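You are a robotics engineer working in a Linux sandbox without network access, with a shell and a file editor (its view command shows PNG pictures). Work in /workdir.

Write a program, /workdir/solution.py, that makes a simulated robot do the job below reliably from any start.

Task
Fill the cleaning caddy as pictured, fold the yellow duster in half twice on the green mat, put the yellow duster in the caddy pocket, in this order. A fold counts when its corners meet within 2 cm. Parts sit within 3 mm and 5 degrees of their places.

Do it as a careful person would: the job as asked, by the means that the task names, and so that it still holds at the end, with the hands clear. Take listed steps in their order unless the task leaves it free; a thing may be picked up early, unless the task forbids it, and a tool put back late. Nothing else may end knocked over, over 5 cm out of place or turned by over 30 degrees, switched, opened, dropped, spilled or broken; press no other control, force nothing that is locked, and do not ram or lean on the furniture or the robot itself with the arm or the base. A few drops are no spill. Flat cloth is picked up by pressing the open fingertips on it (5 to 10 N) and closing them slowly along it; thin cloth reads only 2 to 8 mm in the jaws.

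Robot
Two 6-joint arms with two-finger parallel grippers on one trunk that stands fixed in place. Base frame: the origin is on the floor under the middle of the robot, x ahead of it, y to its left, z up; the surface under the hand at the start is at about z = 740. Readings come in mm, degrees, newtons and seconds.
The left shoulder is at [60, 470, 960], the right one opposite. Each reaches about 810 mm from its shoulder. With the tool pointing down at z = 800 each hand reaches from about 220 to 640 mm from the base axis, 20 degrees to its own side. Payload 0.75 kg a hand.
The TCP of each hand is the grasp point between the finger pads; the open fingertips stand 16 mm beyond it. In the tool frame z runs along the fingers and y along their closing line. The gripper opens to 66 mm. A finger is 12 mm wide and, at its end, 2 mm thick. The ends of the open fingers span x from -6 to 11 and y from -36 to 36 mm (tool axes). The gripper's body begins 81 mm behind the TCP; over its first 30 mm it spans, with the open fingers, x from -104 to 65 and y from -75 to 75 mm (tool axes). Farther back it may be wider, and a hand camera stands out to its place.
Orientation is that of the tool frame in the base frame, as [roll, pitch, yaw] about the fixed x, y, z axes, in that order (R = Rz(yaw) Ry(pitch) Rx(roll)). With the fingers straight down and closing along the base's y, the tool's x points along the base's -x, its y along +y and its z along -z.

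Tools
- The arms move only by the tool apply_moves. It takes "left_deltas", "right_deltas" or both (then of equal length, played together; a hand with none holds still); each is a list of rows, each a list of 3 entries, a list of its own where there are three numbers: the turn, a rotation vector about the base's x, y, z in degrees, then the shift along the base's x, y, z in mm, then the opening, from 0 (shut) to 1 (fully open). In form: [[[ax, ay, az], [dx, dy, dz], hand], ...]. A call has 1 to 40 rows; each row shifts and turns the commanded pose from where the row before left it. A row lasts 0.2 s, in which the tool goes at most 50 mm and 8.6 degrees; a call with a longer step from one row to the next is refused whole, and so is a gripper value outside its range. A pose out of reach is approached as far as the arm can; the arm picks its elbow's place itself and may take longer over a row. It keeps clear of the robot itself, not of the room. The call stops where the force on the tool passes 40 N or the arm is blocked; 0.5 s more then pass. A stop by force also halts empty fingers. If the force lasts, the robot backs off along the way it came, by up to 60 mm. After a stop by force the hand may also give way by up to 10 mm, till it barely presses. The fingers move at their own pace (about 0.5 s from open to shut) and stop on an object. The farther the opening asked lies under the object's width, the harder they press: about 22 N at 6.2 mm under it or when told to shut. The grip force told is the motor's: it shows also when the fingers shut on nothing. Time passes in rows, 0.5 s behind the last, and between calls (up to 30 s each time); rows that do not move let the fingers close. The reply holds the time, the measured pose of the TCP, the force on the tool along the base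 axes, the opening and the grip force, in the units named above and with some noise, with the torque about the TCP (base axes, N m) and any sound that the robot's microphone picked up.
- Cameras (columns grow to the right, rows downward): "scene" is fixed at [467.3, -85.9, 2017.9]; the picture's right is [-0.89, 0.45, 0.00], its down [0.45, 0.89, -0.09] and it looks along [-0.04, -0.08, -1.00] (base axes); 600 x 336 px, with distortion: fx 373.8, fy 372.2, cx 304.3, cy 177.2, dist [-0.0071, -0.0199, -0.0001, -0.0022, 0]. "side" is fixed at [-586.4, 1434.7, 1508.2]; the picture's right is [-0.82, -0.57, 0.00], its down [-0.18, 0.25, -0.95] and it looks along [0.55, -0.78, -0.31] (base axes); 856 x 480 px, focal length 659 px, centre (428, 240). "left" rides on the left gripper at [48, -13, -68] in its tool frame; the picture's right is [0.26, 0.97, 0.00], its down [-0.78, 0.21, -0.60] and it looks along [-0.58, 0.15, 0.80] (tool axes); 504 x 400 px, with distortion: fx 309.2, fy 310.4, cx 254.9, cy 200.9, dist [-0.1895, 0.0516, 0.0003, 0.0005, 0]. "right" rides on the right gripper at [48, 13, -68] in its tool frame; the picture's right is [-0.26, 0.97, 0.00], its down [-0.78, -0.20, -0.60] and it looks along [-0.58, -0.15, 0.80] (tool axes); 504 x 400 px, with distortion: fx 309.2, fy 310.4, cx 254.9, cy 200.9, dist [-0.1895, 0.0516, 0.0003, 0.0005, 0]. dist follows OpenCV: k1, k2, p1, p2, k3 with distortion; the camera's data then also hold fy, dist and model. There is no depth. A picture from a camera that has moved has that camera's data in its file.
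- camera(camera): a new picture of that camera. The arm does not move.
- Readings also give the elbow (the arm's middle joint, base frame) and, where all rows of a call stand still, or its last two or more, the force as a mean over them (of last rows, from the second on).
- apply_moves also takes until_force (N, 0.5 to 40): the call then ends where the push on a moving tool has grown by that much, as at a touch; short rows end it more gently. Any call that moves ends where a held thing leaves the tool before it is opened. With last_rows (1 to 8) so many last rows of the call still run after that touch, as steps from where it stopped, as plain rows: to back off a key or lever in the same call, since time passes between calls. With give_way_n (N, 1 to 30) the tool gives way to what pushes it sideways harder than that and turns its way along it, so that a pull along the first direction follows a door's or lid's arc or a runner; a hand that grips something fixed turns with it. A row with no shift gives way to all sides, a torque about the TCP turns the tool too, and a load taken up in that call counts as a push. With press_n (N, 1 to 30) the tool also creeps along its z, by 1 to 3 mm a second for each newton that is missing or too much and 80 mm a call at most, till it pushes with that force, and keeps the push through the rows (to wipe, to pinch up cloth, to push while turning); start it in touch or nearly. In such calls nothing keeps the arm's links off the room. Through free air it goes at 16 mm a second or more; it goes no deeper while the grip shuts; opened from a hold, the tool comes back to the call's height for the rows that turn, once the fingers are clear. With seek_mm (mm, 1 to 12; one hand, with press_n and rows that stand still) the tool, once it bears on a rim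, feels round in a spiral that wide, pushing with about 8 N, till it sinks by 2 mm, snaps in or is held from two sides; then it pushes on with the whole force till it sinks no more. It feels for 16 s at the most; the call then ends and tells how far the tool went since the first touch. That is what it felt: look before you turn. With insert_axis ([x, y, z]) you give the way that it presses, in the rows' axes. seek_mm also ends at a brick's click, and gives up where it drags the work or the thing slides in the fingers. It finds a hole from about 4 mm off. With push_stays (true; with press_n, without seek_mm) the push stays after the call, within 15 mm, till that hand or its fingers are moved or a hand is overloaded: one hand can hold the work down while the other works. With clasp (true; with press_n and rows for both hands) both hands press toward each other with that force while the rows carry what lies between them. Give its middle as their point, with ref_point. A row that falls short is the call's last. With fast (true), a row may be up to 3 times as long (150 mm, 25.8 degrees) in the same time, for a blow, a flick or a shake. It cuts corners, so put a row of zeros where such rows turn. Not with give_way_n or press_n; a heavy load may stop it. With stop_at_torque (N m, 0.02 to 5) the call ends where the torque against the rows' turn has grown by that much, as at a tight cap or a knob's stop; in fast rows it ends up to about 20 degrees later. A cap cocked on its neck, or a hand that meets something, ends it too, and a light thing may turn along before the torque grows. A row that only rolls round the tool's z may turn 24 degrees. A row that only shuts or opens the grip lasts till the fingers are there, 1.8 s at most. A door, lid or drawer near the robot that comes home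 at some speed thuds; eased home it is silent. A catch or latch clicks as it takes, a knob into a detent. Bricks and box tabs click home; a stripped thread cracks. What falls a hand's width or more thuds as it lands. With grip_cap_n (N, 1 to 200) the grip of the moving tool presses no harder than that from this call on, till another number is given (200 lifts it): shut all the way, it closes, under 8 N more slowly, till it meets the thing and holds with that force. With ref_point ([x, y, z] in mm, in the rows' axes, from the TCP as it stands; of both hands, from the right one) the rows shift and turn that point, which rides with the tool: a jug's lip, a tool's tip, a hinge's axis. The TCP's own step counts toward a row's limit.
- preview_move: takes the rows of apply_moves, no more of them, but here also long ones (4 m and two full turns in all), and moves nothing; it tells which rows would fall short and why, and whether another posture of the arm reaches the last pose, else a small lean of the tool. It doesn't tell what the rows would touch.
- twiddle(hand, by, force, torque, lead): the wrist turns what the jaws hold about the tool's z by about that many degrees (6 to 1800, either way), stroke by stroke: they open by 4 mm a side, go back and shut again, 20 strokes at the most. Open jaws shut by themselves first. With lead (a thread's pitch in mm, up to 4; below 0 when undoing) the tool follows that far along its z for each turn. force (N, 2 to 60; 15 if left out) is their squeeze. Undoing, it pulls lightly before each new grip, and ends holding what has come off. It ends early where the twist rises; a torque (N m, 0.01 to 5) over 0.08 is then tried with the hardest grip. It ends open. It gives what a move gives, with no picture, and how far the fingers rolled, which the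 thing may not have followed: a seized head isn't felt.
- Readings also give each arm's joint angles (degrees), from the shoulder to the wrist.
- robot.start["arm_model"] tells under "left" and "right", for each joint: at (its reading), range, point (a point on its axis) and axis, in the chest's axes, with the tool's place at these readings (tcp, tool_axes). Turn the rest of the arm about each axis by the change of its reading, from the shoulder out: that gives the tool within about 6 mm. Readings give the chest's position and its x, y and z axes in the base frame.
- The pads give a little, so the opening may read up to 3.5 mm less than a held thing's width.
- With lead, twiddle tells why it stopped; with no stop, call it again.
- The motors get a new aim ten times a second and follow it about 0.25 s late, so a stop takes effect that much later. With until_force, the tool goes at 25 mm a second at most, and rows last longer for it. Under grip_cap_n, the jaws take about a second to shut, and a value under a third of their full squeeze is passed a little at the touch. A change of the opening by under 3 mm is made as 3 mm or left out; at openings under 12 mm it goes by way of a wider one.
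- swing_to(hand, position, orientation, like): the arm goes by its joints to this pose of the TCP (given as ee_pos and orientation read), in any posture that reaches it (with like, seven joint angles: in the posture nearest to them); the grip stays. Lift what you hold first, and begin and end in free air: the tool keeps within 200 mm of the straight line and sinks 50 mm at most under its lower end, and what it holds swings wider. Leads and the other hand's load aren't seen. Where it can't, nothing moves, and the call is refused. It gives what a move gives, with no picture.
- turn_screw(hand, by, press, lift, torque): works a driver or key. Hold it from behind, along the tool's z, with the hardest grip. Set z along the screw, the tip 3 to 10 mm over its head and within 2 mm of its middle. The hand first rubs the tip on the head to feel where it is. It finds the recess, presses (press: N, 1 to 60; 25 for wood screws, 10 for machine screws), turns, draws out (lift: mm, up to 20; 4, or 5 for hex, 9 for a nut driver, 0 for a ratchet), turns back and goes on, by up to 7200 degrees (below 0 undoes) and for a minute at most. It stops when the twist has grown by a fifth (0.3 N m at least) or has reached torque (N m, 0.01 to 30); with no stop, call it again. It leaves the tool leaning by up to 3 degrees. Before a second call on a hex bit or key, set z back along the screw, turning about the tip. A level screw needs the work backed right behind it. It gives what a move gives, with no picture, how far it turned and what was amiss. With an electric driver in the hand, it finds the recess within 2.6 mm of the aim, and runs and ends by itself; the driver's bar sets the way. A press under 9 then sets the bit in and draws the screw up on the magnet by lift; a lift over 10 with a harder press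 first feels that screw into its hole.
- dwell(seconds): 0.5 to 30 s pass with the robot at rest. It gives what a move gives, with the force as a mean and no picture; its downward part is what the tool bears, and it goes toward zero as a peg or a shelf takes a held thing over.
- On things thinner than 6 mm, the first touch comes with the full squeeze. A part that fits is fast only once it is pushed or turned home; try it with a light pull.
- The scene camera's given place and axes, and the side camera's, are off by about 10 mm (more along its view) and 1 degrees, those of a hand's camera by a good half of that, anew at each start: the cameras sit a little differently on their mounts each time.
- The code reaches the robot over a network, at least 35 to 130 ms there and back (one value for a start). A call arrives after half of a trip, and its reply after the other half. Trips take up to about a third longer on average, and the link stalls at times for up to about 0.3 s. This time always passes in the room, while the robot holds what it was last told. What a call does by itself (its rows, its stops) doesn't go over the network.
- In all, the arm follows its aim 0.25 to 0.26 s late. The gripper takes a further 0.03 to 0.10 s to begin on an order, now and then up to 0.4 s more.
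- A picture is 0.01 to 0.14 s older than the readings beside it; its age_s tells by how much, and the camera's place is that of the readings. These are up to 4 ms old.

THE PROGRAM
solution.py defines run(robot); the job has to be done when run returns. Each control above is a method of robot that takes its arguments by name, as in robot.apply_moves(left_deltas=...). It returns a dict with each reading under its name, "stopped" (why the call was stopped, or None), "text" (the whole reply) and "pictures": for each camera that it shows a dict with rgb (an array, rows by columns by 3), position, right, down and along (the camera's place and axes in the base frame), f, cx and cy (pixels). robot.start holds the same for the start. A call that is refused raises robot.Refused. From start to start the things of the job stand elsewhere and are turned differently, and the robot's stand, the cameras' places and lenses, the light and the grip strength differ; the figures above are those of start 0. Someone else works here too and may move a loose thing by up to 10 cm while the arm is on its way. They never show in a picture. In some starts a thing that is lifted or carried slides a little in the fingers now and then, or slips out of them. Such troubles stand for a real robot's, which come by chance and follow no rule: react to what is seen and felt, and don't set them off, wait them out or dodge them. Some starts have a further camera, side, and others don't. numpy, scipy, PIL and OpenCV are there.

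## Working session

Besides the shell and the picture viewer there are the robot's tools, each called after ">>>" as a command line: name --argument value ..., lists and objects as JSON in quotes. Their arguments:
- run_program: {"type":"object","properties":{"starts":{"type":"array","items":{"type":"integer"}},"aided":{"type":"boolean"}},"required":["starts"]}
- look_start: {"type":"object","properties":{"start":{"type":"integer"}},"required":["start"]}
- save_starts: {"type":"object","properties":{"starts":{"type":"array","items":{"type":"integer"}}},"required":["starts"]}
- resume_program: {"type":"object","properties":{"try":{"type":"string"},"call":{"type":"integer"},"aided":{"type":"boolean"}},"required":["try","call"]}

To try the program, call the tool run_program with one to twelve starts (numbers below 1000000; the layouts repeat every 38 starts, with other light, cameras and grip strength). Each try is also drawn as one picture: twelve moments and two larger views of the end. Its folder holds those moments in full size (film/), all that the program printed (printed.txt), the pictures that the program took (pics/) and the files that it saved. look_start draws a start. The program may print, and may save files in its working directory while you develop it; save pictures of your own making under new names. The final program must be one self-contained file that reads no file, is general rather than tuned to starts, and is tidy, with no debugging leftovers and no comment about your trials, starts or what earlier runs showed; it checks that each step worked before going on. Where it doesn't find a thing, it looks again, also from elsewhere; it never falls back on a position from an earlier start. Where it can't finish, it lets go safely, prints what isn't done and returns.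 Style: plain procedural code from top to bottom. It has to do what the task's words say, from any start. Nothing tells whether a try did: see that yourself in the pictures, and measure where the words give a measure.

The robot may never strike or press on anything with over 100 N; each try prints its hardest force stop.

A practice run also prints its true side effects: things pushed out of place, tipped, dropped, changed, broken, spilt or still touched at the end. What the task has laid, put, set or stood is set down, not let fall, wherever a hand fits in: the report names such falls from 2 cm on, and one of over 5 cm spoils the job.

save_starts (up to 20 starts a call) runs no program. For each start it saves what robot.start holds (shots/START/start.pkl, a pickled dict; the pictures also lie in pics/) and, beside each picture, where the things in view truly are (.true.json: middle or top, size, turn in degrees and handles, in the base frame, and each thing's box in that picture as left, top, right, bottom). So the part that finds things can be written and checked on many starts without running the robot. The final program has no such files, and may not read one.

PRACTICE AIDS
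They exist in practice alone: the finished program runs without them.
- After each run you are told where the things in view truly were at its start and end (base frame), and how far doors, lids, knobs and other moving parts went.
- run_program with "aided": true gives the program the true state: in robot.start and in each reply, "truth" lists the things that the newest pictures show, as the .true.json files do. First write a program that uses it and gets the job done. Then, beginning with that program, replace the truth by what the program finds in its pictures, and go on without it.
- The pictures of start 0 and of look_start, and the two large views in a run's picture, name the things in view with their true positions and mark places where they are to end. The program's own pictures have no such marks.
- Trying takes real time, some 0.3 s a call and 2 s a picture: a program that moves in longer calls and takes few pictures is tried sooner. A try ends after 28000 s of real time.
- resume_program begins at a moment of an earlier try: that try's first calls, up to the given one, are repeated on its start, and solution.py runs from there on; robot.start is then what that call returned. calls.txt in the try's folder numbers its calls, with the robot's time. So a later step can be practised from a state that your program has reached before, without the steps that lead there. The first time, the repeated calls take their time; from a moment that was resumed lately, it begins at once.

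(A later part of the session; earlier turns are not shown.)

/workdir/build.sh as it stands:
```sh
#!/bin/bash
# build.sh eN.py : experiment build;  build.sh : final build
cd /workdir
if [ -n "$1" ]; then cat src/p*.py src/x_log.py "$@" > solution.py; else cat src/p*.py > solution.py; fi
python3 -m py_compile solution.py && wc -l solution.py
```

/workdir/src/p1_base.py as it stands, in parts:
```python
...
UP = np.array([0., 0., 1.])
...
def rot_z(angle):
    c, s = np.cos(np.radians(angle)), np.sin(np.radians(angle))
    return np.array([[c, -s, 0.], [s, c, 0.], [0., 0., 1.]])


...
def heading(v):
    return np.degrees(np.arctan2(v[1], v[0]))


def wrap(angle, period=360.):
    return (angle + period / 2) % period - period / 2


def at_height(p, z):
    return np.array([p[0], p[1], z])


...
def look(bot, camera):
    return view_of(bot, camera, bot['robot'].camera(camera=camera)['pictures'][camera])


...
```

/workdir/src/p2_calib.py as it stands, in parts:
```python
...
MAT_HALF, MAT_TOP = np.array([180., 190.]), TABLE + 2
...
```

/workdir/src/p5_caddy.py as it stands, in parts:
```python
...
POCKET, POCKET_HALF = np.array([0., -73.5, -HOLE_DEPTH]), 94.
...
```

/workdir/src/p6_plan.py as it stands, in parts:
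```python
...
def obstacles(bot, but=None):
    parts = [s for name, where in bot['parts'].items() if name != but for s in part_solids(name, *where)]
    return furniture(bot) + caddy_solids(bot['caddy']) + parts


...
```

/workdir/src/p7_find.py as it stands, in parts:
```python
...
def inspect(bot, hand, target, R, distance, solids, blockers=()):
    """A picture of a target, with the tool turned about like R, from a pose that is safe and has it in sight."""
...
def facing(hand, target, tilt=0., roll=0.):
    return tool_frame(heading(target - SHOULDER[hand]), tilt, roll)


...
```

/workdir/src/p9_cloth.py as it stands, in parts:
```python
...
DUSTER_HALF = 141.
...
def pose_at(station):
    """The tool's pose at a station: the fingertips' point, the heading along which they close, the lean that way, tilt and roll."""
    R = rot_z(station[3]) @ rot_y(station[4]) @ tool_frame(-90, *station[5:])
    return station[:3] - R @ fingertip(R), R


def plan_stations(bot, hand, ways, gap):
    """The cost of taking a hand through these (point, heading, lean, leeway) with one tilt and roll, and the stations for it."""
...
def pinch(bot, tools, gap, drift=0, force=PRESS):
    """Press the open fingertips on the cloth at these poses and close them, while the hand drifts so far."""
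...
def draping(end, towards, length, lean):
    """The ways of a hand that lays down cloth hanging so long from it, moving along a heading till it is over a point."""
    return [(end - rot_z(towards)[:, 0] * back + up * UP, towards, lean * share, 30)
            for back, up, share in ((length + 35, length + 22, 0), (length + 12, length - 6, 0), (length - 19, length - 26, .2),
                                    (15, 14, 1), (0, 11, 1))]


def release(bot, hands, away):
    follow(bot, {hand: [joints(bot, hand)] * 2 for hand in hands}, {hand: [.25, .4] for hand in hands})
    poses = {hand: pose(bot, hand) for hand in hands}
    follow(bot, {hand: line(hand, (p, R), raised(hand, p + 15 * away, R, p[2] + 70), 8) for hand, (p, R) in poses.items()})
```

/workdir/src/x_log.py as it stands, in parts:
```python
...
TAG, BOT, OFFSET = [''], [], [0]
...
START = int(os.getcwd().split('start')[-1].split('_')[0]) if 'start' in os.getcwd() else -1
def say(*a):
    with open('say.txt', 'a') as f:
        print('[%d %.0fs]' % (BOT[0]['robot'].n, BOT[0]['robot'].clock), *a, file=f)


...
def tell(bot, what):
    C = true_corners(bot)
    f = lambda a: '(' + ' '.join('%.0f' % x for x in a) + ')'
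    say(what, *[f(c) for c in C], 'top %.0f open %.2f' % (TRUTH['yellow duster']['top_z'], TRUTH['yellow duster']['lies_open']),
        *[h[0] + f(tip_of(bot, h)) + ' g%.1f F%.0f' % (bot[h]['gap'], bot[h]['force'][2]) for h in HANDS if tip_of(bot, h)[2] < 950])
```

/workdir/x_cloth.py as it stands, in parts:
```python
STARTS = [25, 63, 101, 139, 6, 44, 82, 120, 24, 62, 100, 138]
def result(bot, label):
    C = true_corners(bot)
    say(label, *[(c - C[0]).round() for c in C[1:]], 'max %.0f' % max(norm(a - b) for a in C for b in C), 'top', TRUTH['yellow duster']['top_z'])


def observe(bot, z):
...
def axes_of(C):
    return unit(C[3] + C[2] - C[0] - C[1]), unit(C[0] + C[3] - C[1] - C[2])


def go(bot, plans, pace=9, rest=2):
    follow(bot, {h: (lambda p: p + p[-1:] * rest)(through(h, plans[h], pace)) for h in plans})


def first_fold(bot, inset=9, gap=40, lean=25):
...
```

```bash
cd /workdir; cat e7.py; cat src/p5_caddy.py | head -50; cat src/p3_room.py
```

```text
STARTS = [25, 63, 101, 139, 6, 44, 82, 120, 24, 62, 100, 138]
#        inset, gap, lean
FIRST = [(12, 40, 25), (12, 32, 25), (6, 40, 25)] * 4
#          inset from the spine, gap
SECOND = [(70, 40), (70, 58), (45, 40), (25, 40), (100, 40), (12, 40), (45, 58), (25, 58), (70, 40), (45, 40), (125, 40), (25, 40)]
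#       out, gap, lean
THIRD = [(10, 60, 6), (10, 66, 0), (12, 50, 8), (10, 66, 10)] * 3


def result(bot, label):
    C = true_corners(bot)
    say(label, *[(c - C[0]).round() for c in C[1:]], 'max %.0f' % max(norm(a - b) for a in C for b in C), 'top', TRUTH['yellow duster']['top_z'])


def observe(bot, z):
    park(bot, HANDS, obstacles(bot))
    view = look(bot, 'scene')
    bot['outline'] = duster_outline([view], bot['mat'], 210, z)
    C = corners_of(bot['outline'])
    say('seen', *C[:, :2].round())
    return C


def axes_of(C):
    return unit(C[3] + C[2] - C[0] - C[1]), unit(C[0] + C[3] - C[1] - C[2])


def experiment(bot):
    quick_bearings(bot)
    bot['parts'] = {n: seat(bot['caddy'], n) for n in PARTS}
    real = {n: (at_height(cal_point(bot, TRUTH[n]['centre']), TRUTH[n]['foot_top_z'][0]), rot_z(TRUTH[n]['yaw'] * ('size' in PARTS[n]))) for n in PARTS if n in TRUTH}
    TAG[0] = 'yellow duster 1'
    inset, gap, lean = FIRST[STARTS.index(START)]
    say('first', inset, gap, lean)
    C = observe(bot, CLOTH_TOP)
    say('err', *(C - true_corners(bot))[:, :2].round())
    u, v = axes_of(C)
    mat = at_height(bot['mat'], MAT_TOP)
    spine = at_height([max(345, mat[0] - 140), np.clip(C.mean(0)[1], mat[1] - 35, mat[1] + 35)], MAT_TOP)
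    L = DUSTER_HALF - gap / 2
    plans = {}
    for h in HANDS:
        side = -SENSE[h] * v * (DUSTER_HALF - inset)
        a = C.mean(0) + side
        ways = [(a, heading(-u), 0, 0), (a + L * UP, heading(-u), 0, 30)] + draping(spine + side + u * gap / 2, heading(-u), L, lean)
        cost, plans[h] = plan_stations(bot, h, ways, gap)
        say('plan', h, round(cost, 1), plans[h][:, 4], plans[h][0, 5:])
    pinch(bot, {h: pose_at(plans[h][0]) for h in HANDS}, gap)
    tell(bot, 'closed')
    follow(bot, {h: (lambda p: p + p[-1:] * 3)(through(h, plans[h][:3])) for h in HANDS})
    tell(bot, 'hang')
    follow(bot, {h: (lambda p: p + p[-1:] * 2)(through(h, plans[h][2:], 7)) for h in HANDS})
    release(bot, HANDS, -u)
    T = true_corners(bot)
    say('RESULT', (T[3] - T[0]).round(), (T[2] - T[1]).round(), 'top', TRUTH['yellow duster']['top_z'])

    TAG[0] = 'yellow duster 2'
    C = observe(bot, MAT_TOP + 4)
    tell(bot, 'strip')
    inset, gap = SECOND[STARTS.index(START)]
    say('second', inset, gap)
    u, v = axes_of(C)
    inspect(bot, 'right', C.mean(0), facing('right', C.mean(0)), 330, obstacles(bot))
    a = (C[0] + C[1]) / 2 + u * inset
    L = DUSTER_HALF - gap / 2
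    end = at_height(a + v * (mat[1] - 115 - a[1] + gap / 2), MAT_TOP)
    hang = max(L, np.hypot(141, max(inset, 141 - inset)) - gap / 2 - 15)
    ways = [(a, heading(-v), 0, 0), (a + L * UP, heading(-v), 0, 30)] + draping(end + 2 * UP, heading(-v), hang, 20)
    cost, plan = plan_stations(bot, 'right', ways, gap)
    say('plan', round(cost, 1), plan[:, 4], plan[0, 5:])
    pinch(bot, {'right': pose_at(plan[0])}, gap)
    tell(bot, 'closed2')
    look(bot, 'right')
    follow(bot, {'right': (lambda p: p + p[-1:] * 3)(through('right', plan[:3]))})
    tell(bot, 'hang2')
    look(bot, 'right')
    if 'side' in bot['robot'].start['pictures']:
        look(bot, 'side')
    follow(bot, {'right': (lambda p: p + p[-1:] * 2)(through('right', plan[2:], 7))})
    tell(bot, 'there2')
    release(bot, ['right'], -v)
    result(bot, 'RESULT2')

    TAG[0] = 'yellow duster 3'
    C = observe(bot, MAT_TOP + 8)
    inspect(bot, 'right', C.mean(0), facing('right', C.mean(0)), 250, obstacles(bot))
    out, gap, lean = THIRD[STARTS.index(START)]
    say('third', out, gap, lean)
    u, v = axes_of(C)
    a = (C[1] + C[2]) / 2
    near = bot['outline'][np.abs((bot['outline'] - a) @ u) < 12]
    a = at_height(a + v * (np.min((near - a) @ v) + gap / 2 - out), MAT_TOP + 4)
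    held = a + v * gap / 2
    L = DUSTER_HALF - (gap - out)
    pocket = bot['caddy'][0] + bot['caddy'][1] @ POCKET
    options = []
    for k in range(4):
        towards = heading(-v) + wrap(heading(bot['caddy'][1][:, 0]) + 90 * k - heading(-v))
        end = pocket + rot_z(towards)[:, 0] * (70 - (gap - out)) + 3 * UP
        way = draping(end, towards, L - 15, 0)
        top = at_height(way[0][0], pocket[2] + L + 70)
        ways = [(a, heading(-v), lean, 0), (held + v * L * .5 + (L + 10) * UP, heading(-v), 0, 30), (at_height(held + v * L * .4, top[2]), heading(-v), 0, 30),
                (top, towards, 0, 30), (at_height(top, way[0][0][2] + 15), towards, 0, 30)] + way
        options.append((*plan_stations(bot, 'right', ways, gap), towards))
    cost, plan, towards = min(options, key=lambda o: o[0] + abs(o[2] - heading(-v)) / 60)
    say('plan', [round(o[0], 1) for o in options], towards, plan[:, 4], plan[0, 5:])
    pinch(bot, {'right': pose_at(plan[0])}, gap, v * gap / 2)
    tell(bot, 'closed3')
    look(bot, 'right')
    plan[0, :3] = held
    follow(bot, {'right': (lambda p: p + p[-1:] * 3)(through('right', plan[:4]))})
    tell(bot, 'hang3')
    look(bot, 'right')
    follow(bot, {'right': (lambda p: p + p[-1:] * 2)(through('right', plan[3:], 7))})
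    tell(bot, 'there3')
    release(bot, ['right'], rot_z(towards)[:, 0])
    result(bot, 'RESULT3')
    inspect(bot, 'right', pocket, facing('right', pocket), 260, obstacles(bot))
    result(bot, 'END')


# ---------------------------------------------------------------- the caddy and its leaflet

# The caddy's frame has its origin in the middle of its top, and y runs from the pocket to the holes.
CADDY_HALF, CADDY_HEIGHT, HOLE_DEPTH, HOLE_PLAY = np.array([100., 173.5]), 26., 20., .75
POCKET, POCKET_HALF = np.array([0., -73.5, -HOLE_DEPTH]), 94.


def hole_half(part):
    return HOLE_PLAY + np.array(part['foot'])


def seat(caddy, name):
    """The pose of a part that stands in its hole."""
    return caddy[0] + caddy[1] @ [*PARTS[name]['place'], -HOLE_DEPTH], caddy[1]


def caddy_solids(caddy):
    p, R = caddy
    return [solid(p + R @ [x, y, -13], [dx, dy, 13], R)
            for x, y, dx, dy in ((0, 97, 100, 76.5), (-97, 0, 3, 173.5), (97, 0, 3, 173.5), (0, -170.5, 100, 3))]


def caddy_edges(eye, filled):
    """The rims of the empty holes, the colour tags, and those sides of the top whose flank an eye doesn't see."""
    edges = [edge for edge in rectangle(0, 0, 0, CADDY_HALF, 8) if np.cross(edge[1][0], UP) @ (eye - edge[0][0]) < 0]
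    for name, part in PARTS.items():
        (x, y), half = part['place'], hole_half(part)
        edges += rectangle(x, y - half[1] - 4.5, 0, (7.1, 2.6), 3.5)
        if name not in filled and 'size' in part:
            edges += rectangle(x, y, 0, half, 5)
        elif name not in filled:
            points, along = ring(half[0], 0, 24)
            edges.append((points + [x, y, 0], along))
    return joined(edges)


def search_caddy(view, filled):
    """The score, up to 1, and the pose of what looks most like the caddy: dark wood with darker holes and a word."""
    grid = ground((100, -950), (1000, 250), 5., TABLE + CADDY_HEIGHT)
    pixels = project(view, grid)
    seen, rgb = sample(unhidden(view), pixels), sample(view['rgb'], pixels)
    light = np.log(rgb.sum(-1) + 30)
    nearby = cv2.GaussianBlur(seen * light, (0, 0), 8) / (cv2.GaussianBlur(seen, (0, 0), 8) + 1e-6)
    light = np.where(seen > .9, light, nearby)
    wooden = np.clip(cv2.blur(seen * (rgb[..., 0] > 1.35 * rgb[..., 2]) * ~is_duster(rgb), (40, 40)) * 1.5, 0, 1)
    around = ground((-220, -220), (221, 221), 5., 0)
    best = (0, None)
    for angle in range(0, 360, 5):


# ---------------------------------------------------------------- keeping clear of things

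def box_points(low, high, spacing):
    axes = [np.linspace(a, b, int(np.ceil((b - a) / spacing)) + 1) for a, b in zip(low, high)]
    points = np.stack(np.meshgrid(*axes), -1).reshape(-1, 3)
    return points[np.any((points == low) | (points == high), 1)]


def finger_points(gap):
    """Points on both fingers, in the tool frame."""
    back = np.array([0., 6, 12, 20, 28, 37, 46, 56, 66, 80])
    low, high = np.maximum(-3.5 - .3 * back, -24), np.minimum(8.5 + .3 * back, 30)
    return np.concatenate([(low + (high - low) * along, side * (gap / 2 + out * (2 + .28 * back)), 16 - back)
                           for side in (-1, 1) for out in (0, 1) for along in (0, .5, 1)], 1).T


def body_points(hand):
    """Points on the gripper's rail, motor and cameras and on the wrist, in the tool frame."""
    camera = CAMERA_AT[hand] + [4, 0, -6]
    return np.concatenate([box_points([-20, -75, -108], [20, 75, -81], 15), box_points(camera - 14, camera + 14, 14),
                           box_points([-104, -24, -140], [-50, 24, -88], 18),
                           box_points([-30, -32, -230], [30, 32, -110], 32)])


BODY = {hand: body_points(hand) for hand in HANDS}


def solid(centre, half, R=np.eye(3), is_round=False):
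    return {'centre': np.array(centre, float), 'half': np.array(half, float), 'R': R, 'round': is_round}


def distance_to(solids, points):
    """How far each point is from the nearest of these boxes and cylinders."""
    flat = np.ascontiguousarray(points.reshape(-1, 3).T)
    least = np.full(flat.shape[1], np.inf)
    for s in solids:
        over = np.abs(s['R'].T @ flat - (s['centre'] @ s['R'])[:, None])
        if s['round']:
            over[0] = np.sqrt(over[0] ** 2 + over[1] ** 2)
        over -= s['half'][:, None]
        least = np.minimum(least, np.sqrt(np.sum(np.maximum(over, 0) ** 2, 0)) + np.minimum(over.max(0), 0))
    return least.reshape(points.shape[:-1])


def furniture(bot):
    """The table, the robot's own stand, the leaflet behind the mat, and the synthesizer's end of the table."""
    foot, frame = bot['leaflet']
    return [solid([500, 0, TABLE - 500], [2000, 2000, 500]), solid([0, 0, 640], [192, 800, 200]),
            solid(foot + frame @ [146, 0, 96], [84, 212, 153], frame @ rot_y(30)),
            solid(foot + frame @ [20, 1000, 0], [260, 290, 80], frame)]


def clearance(hand, p, R, gap, solids, load=()):
    points = np.concatenate([finger_points(gap), BODY[hand], np.reshape(load, (-1, 3))])
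    return distance_to(solids, p + points @ R.T).min()


def path_clearance(hand, path, gap, solids, load=()):
    points = np.concatenate([finger_points(gap), BODY[hand], np.reshape(load, (-1, 3))])
    return distance_to(solids, np.array([p + points @ R.T for p, R in (forward(hand, q) for q in path)])).min()


def raised(hand, p, R, z):
    """The pose lifted to a height, and drawn towards the shoulder as far as the arm's reach demands."""
    p = at_height(p, max(p[2], z))
    for _ in range(40):
        if inverse(hand, p, R)[2] >= JOINT_LOW[2] - 1:
            break
        p = p + 5 * unit(at_height(SHOULDER[hand], p[2]) - p)
    return p, R


def route(bot, hand, p, R, solids, margin=20., pace=28.):
    """Joint angles that take a hand to a pose: directly if the way is free, else up, over and down."""
    here, goal, gap, load = pose(bot, hand), (p, R), bot[hand]['gap'], bot[hand]['load']
    margin = min(margin, *(clearance(hand, *end, gap, solids, load) - 1.5 for end in (here, goal)))
    best = (-np.inf, None)
    for z, back in ((0, 0), (880, 0), (920, 0), (960, 0), (1000, 0), (1000, 70), (1060, 70), (1060, 160)):
        first, last = (raised(hand, end[0] + back * unit(at_height(SHOULDER[hand] - end[0], 0)), end[1], z)
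                       for end in (here, goal))
        path = arc(hand, inverse(hand, *first), inverse(hand, *last), pace)
        if z:
            path = line(hand, here, first, pace) + path + line(hand, last, goal, pace)
        free = path_clearance(hand, path, gap, solids, load)
        if free > best[0]:
            best = (free, path)
        if free >= margin:
            break
    return best[1]


def unexplored(bot):
    """What the hands keep clear of while they don't know yet what stands on the table."""
    return furniture(bot) + [solid([500, 0, TABLE], [2000, 2000, 115])]


def parking_pose(hand):
    """A pose at a hand's own side, out of the other hand's way and out of the scene camera's view."""
    return SHOULDER[hand] + [210, -SENSE[hand] * 150, 60], tool_frame(-SENSE[hand] * 35)


def park(bot, hands, solids):
    follow(bot, {hand: route(bot, hand, *parking_pose(hand), solids) for hand in hands})


def viewpoint(hand, target, distance, R):
    """The pose with this turn of the tool at which its camera sees the target just above the open fingertips."""
    return target - R @ (CAMERA_AT[hand] + distance * turn(CAMERA_TURN[hand]) @ unit(np.array([0, -.2, 1]))), R


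def viewpoints(hand, target, distances, solids, steepness=.7, count=600, margin=25):
    """Poses within reach and clear of things from which a hand's camera looks down on the target."""
    rng, found = np.random.default_rng(0), []
    for _ in range(count):
        towards = heading(target - SHOULDER[hand]) + rng.uniform(-50, 50)
        R = tool_frame(towards, rng.uniform(-30, 60), rng.uniform(-170, 170))
        p, R = viewpoint(hand, target, rng.uniform(*distances), R)
        if (-unit(target - p - R @ CAMERA_AT[hand])[2] > steepness and joint_room(hand, p, R) > 5
                and clearance(hand, p, R, FULL_OPENING, solids) > margin):
            found.append((p, R))
    return found


def most_varied(hand, poses, count):
    """So many of the poses, as different in their joint angles as can be, in an order that is short to travel."""
    q = np.array([inverse(hand, *candidate) for candidate in poses]) / [25, 25, 35, 40, 30, 80]
    chosen = [int(np.argmin(q[:, 5]))]
    while len(chosen) < min(count, len(poses)):
        chosen.append(int(np.argmax(norm(q[:, None] - q[chosen]).min(1))))
    return [poses[i] for i in sorted(chosen, key=lambda i: q[i, 5])]


def look_from(bot, hand, p, R, solids):
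    path = route(bot, hand, p, R, solids)
    follow(bot, {hand: path + path[-1:] * 2}, {hand: [bot[hand]['grip']]})
    return look(bot, hand)
```

```bash
cd /workdir; cat t_m.py; cat t_g.py; cat t_s.py; ls runs/020_start24/pics | head -20
```

```text
"""t_m.py out cols scale run:n1,n2.. : montage of logged pictures (n<0 counts from the end; 'a' all after tag)"""
from dev import *
out,cols,scale=sys.argv[1],int(sys.argv[2]),float(sys.argv[3]); ims=[];lab=[]
for a in sys.argv[4:]:
    run,ns=a.split(':'); L=[e for e in pickle.load(open(f'runs/{run}/log.pkl','rb')) if e['call']=='camera']
    if ns[0].isalpha(): E=[e for e in L if e['tag'].startswith(ns) and e['kw']['camera']!='scene']
    else: E=[L[int(n)] if int(n)<0 else [e for e in L if e['n']==int(n)][0] for n in ns.split(',')]
    for e in E:
        c=e['kw']['camera']; ims.append(e['reply']['pictures'][c]['rgb'][...,::-1].copy()); lab.append(f"{run[4:]} {e['n']} {c}")
mont(ims,cols,out,scale,lab)
from dev import *
ims=[];lab=[]
for s in (25,138,120,6):
    V=[v for v in views9(f'018_start{s}',('yellow duster 2',))]
    for v in V[-2:]:
        cs=np.array([to_cal(v['bot'],{**{t['name']:t for t in pickle.load(open(f'shots/{s%38}/start.pkl','rb')).get('truth',[])},**shot(s%38)[1]},c) for c in v['truth']['yellow duster']['own_corners']])
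        c=cs[0]+[-55,-35,8]; u=project(v,c); r=95*310/norm(c-v['p']); k=230/r
        M=np.array([[k,0,230-k*u[0]],[0,k,230-k*u[1]]]); im=np.uint8(np.clip(cv2.warpAffine(bgr(v),M,(460,460),flags=cv2.INTER_CUBIC)*1.25,0,255))
        for i,q in enumerate(project(v,cs)): cv2.circle(im,tuple(int(x) for x in np.clip(M@np.r_[q,1],-999,999)),3,[(255,0,0),(255,255,0),(255,0,255),(255,255,255)][i],-1)
        ims.append(im); lab.append(f'{s} {v["n"]}')
mont(ims,4,'v/a.png',1,lab)
import sys,re
run=sys.argv[1]; keys=sys.argv[2].split(',')
for s in sys.argv[3:]:
    o=s+':'
    for l in open(f'runs/{run}_start{s}/say.txt'):
        m=re.match(r'\[\d+ \d+s\] (\S+) (.*)',l)
        if m and m[1] in keys:
            t=re.sub(r' +',' ',m[2]).replace('. ',' ').replace('.]',']').replace('[ ','[')
            o+=('\n   ' if len(t)>60 else ' | ')+m[1]+' '+t
    print(o)
000_left.json
000_left.png
000_right.json
000_right.png
000_scene.json
000_scene.png
000_side.json
000_side.png
005_scene.json
005_scene.png
007_scene.json
007_scene.png
024_scene.json
024_scene.png
034_right.json
034_right.png
047_right.json
047_right.png
059_right.json
059_right.png
```

```bash
cd /workdir; cat > e9.py <<'EOF'
#          inset from the spine, gap, force
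SECOND = [(70, 40, 12), (70, 56, 12), (90, 40, 12), (70, 32, 12), (70, 40, 15), (70, 56, 15), (90, 56, 12), (50, 40, 12), (70, 40, 10), (70, 48, 12), (90, 40, 15), (70, 48, 10)]
#       out, gap, lean, force
THIRD = [(10, 60, 6, 7), (10, 60, 0, 10), (10, 50, 4, 10), (-8, 56, 0, 15)] * 3


def experiment(bot):
    C = first_fold(bot)
    mat = at_height(bot['mat'], MAT_TOP)
    tell(bot, 'strip')
    inset, gap, force = SECOND[STARTS.index(START)]
    say('second', inset, gap, force)
    u, v = axes_of(C)
    a = (C[0] + C[1]) / 2 + u * inset
    L = DUSTER_HALF - gap / 2
    end = at_height(a + v * (mat[1] - 115 - a[1] + gap / 2), MAT_TOP)
    hang = max(L, np.hypot(141, max(inset, 141 - inset)) - gap / 2 - 15)
    ways = [(a, heading(-v), 0, 0), (a + L * UP, heading(-v), 0, 30)] + draping(end + 2 * UP, heading(-v), hang, 20)
    cost, plan = plan_stations(bot, 'right', ways, gap)
    say('plan', round(cost, 1), plan[:, 4], plan[0, 5:])
    pinch(bot, {'right': pose_at(plan[0])}, gap, force=force)
    tell(bot, 'closed2')
    look(bot, 'right')
    go(bot, {'right': plan[:3]}, rest=3)
    tell(bot, 'hang2')
    look(bot, 'right')
    if 'side' in bot['robot'].start['pictures']:
        look(bot, 'side')
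    go(bot, {'right': plan[2:]}, 7)
    tell(bot, 'there2')
    release(bot, ['right'], -v)
    result(bot, 'RESULT2')

    TAG[0] = 'yellow duster 3'
    C = observe(bot, MAT_TOP + 8)
    inspect(bot, 'right', C.mean(0), facing('right', C.mean(0)), 250, obstacles(bot))
    out, gap, lean, force = THIRD[STARTS.index(START)]
    say('third', out, gap, lean, force)
    u, v = axes_of(C)
    a = (C[1] + C[2]) / 2
    near = bot['outline'][np.abs((bot['outline'] - a) @ u) < 12]
    a = at_height(a + v * (np.min((near - a) @ v) + gap / 2 - out), MAT_TOP + 4)
    drift = v * gap / 2 * (out > 0)
    held = a + drift
    L = DUSTER_HALF - (gap - out)
    pocket = bot['caddy'][0] + bot['caddy'][1] @ POCKET
    options = []
    for k in range(4):
        towards = heading(-v) + wrap(heading(bot['caddy'][1][:, 0]) + 90 * k - heading(-v))
        end = pocket + rot_z(towards)[:, 0] * (70 - (gap - out)) + 3 * UP
        way = draping(end, towards, L - 15, 0)
        top = at_height(way[0][0], pocket[2] + L + 70)
        ways = [(a, heading(-v), lean, 0), (held + v * L * .5 + (L + 10) * UP, heading(-v), 0, 30), (at_height(held + v * L * .4, top[2]), heading(-v), 0, 30),
                (top, towards, 0, 30), (at_height(top, way[0][0][2] + 15), towards, 0, 30)] + way
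        options.append((*plan_stations(bot, 'right', ways, gap), towards))
    cost, plan, towards = min(options, key=lambda o: o[0] + abs(o[2] - heading(-v)) / 60)
    say('plan', [round(o[0], 1) for o in options], towards, plan[:, 4], plan[0, 5:])
    pinch(bot, {'right': pose_at(plan[0])}, gap, drift, force)
    tell(bot, 'closed3')
    look(bot, 'right')
    plan[0, :3] = held
    go(bot, {'right': plan[:4]}, rest=3)
    tell(bot, 'hang3')
    look(bot, 'right')
    go(bot, {'right': plan[3:]}, 7)
    tell(bot, 'there3')
    release(bot, ['right'], rot_z(towards)[:, 0])
    result(bot, 'RESULT3')
    inspect(bot, 'right', pocket, facing('right', pocket), 260, obstacles(bot))
    result(bot, 'END')
EOF
./build.sh x_cloth.py e9.py
```

```text
2015 solution.py
```

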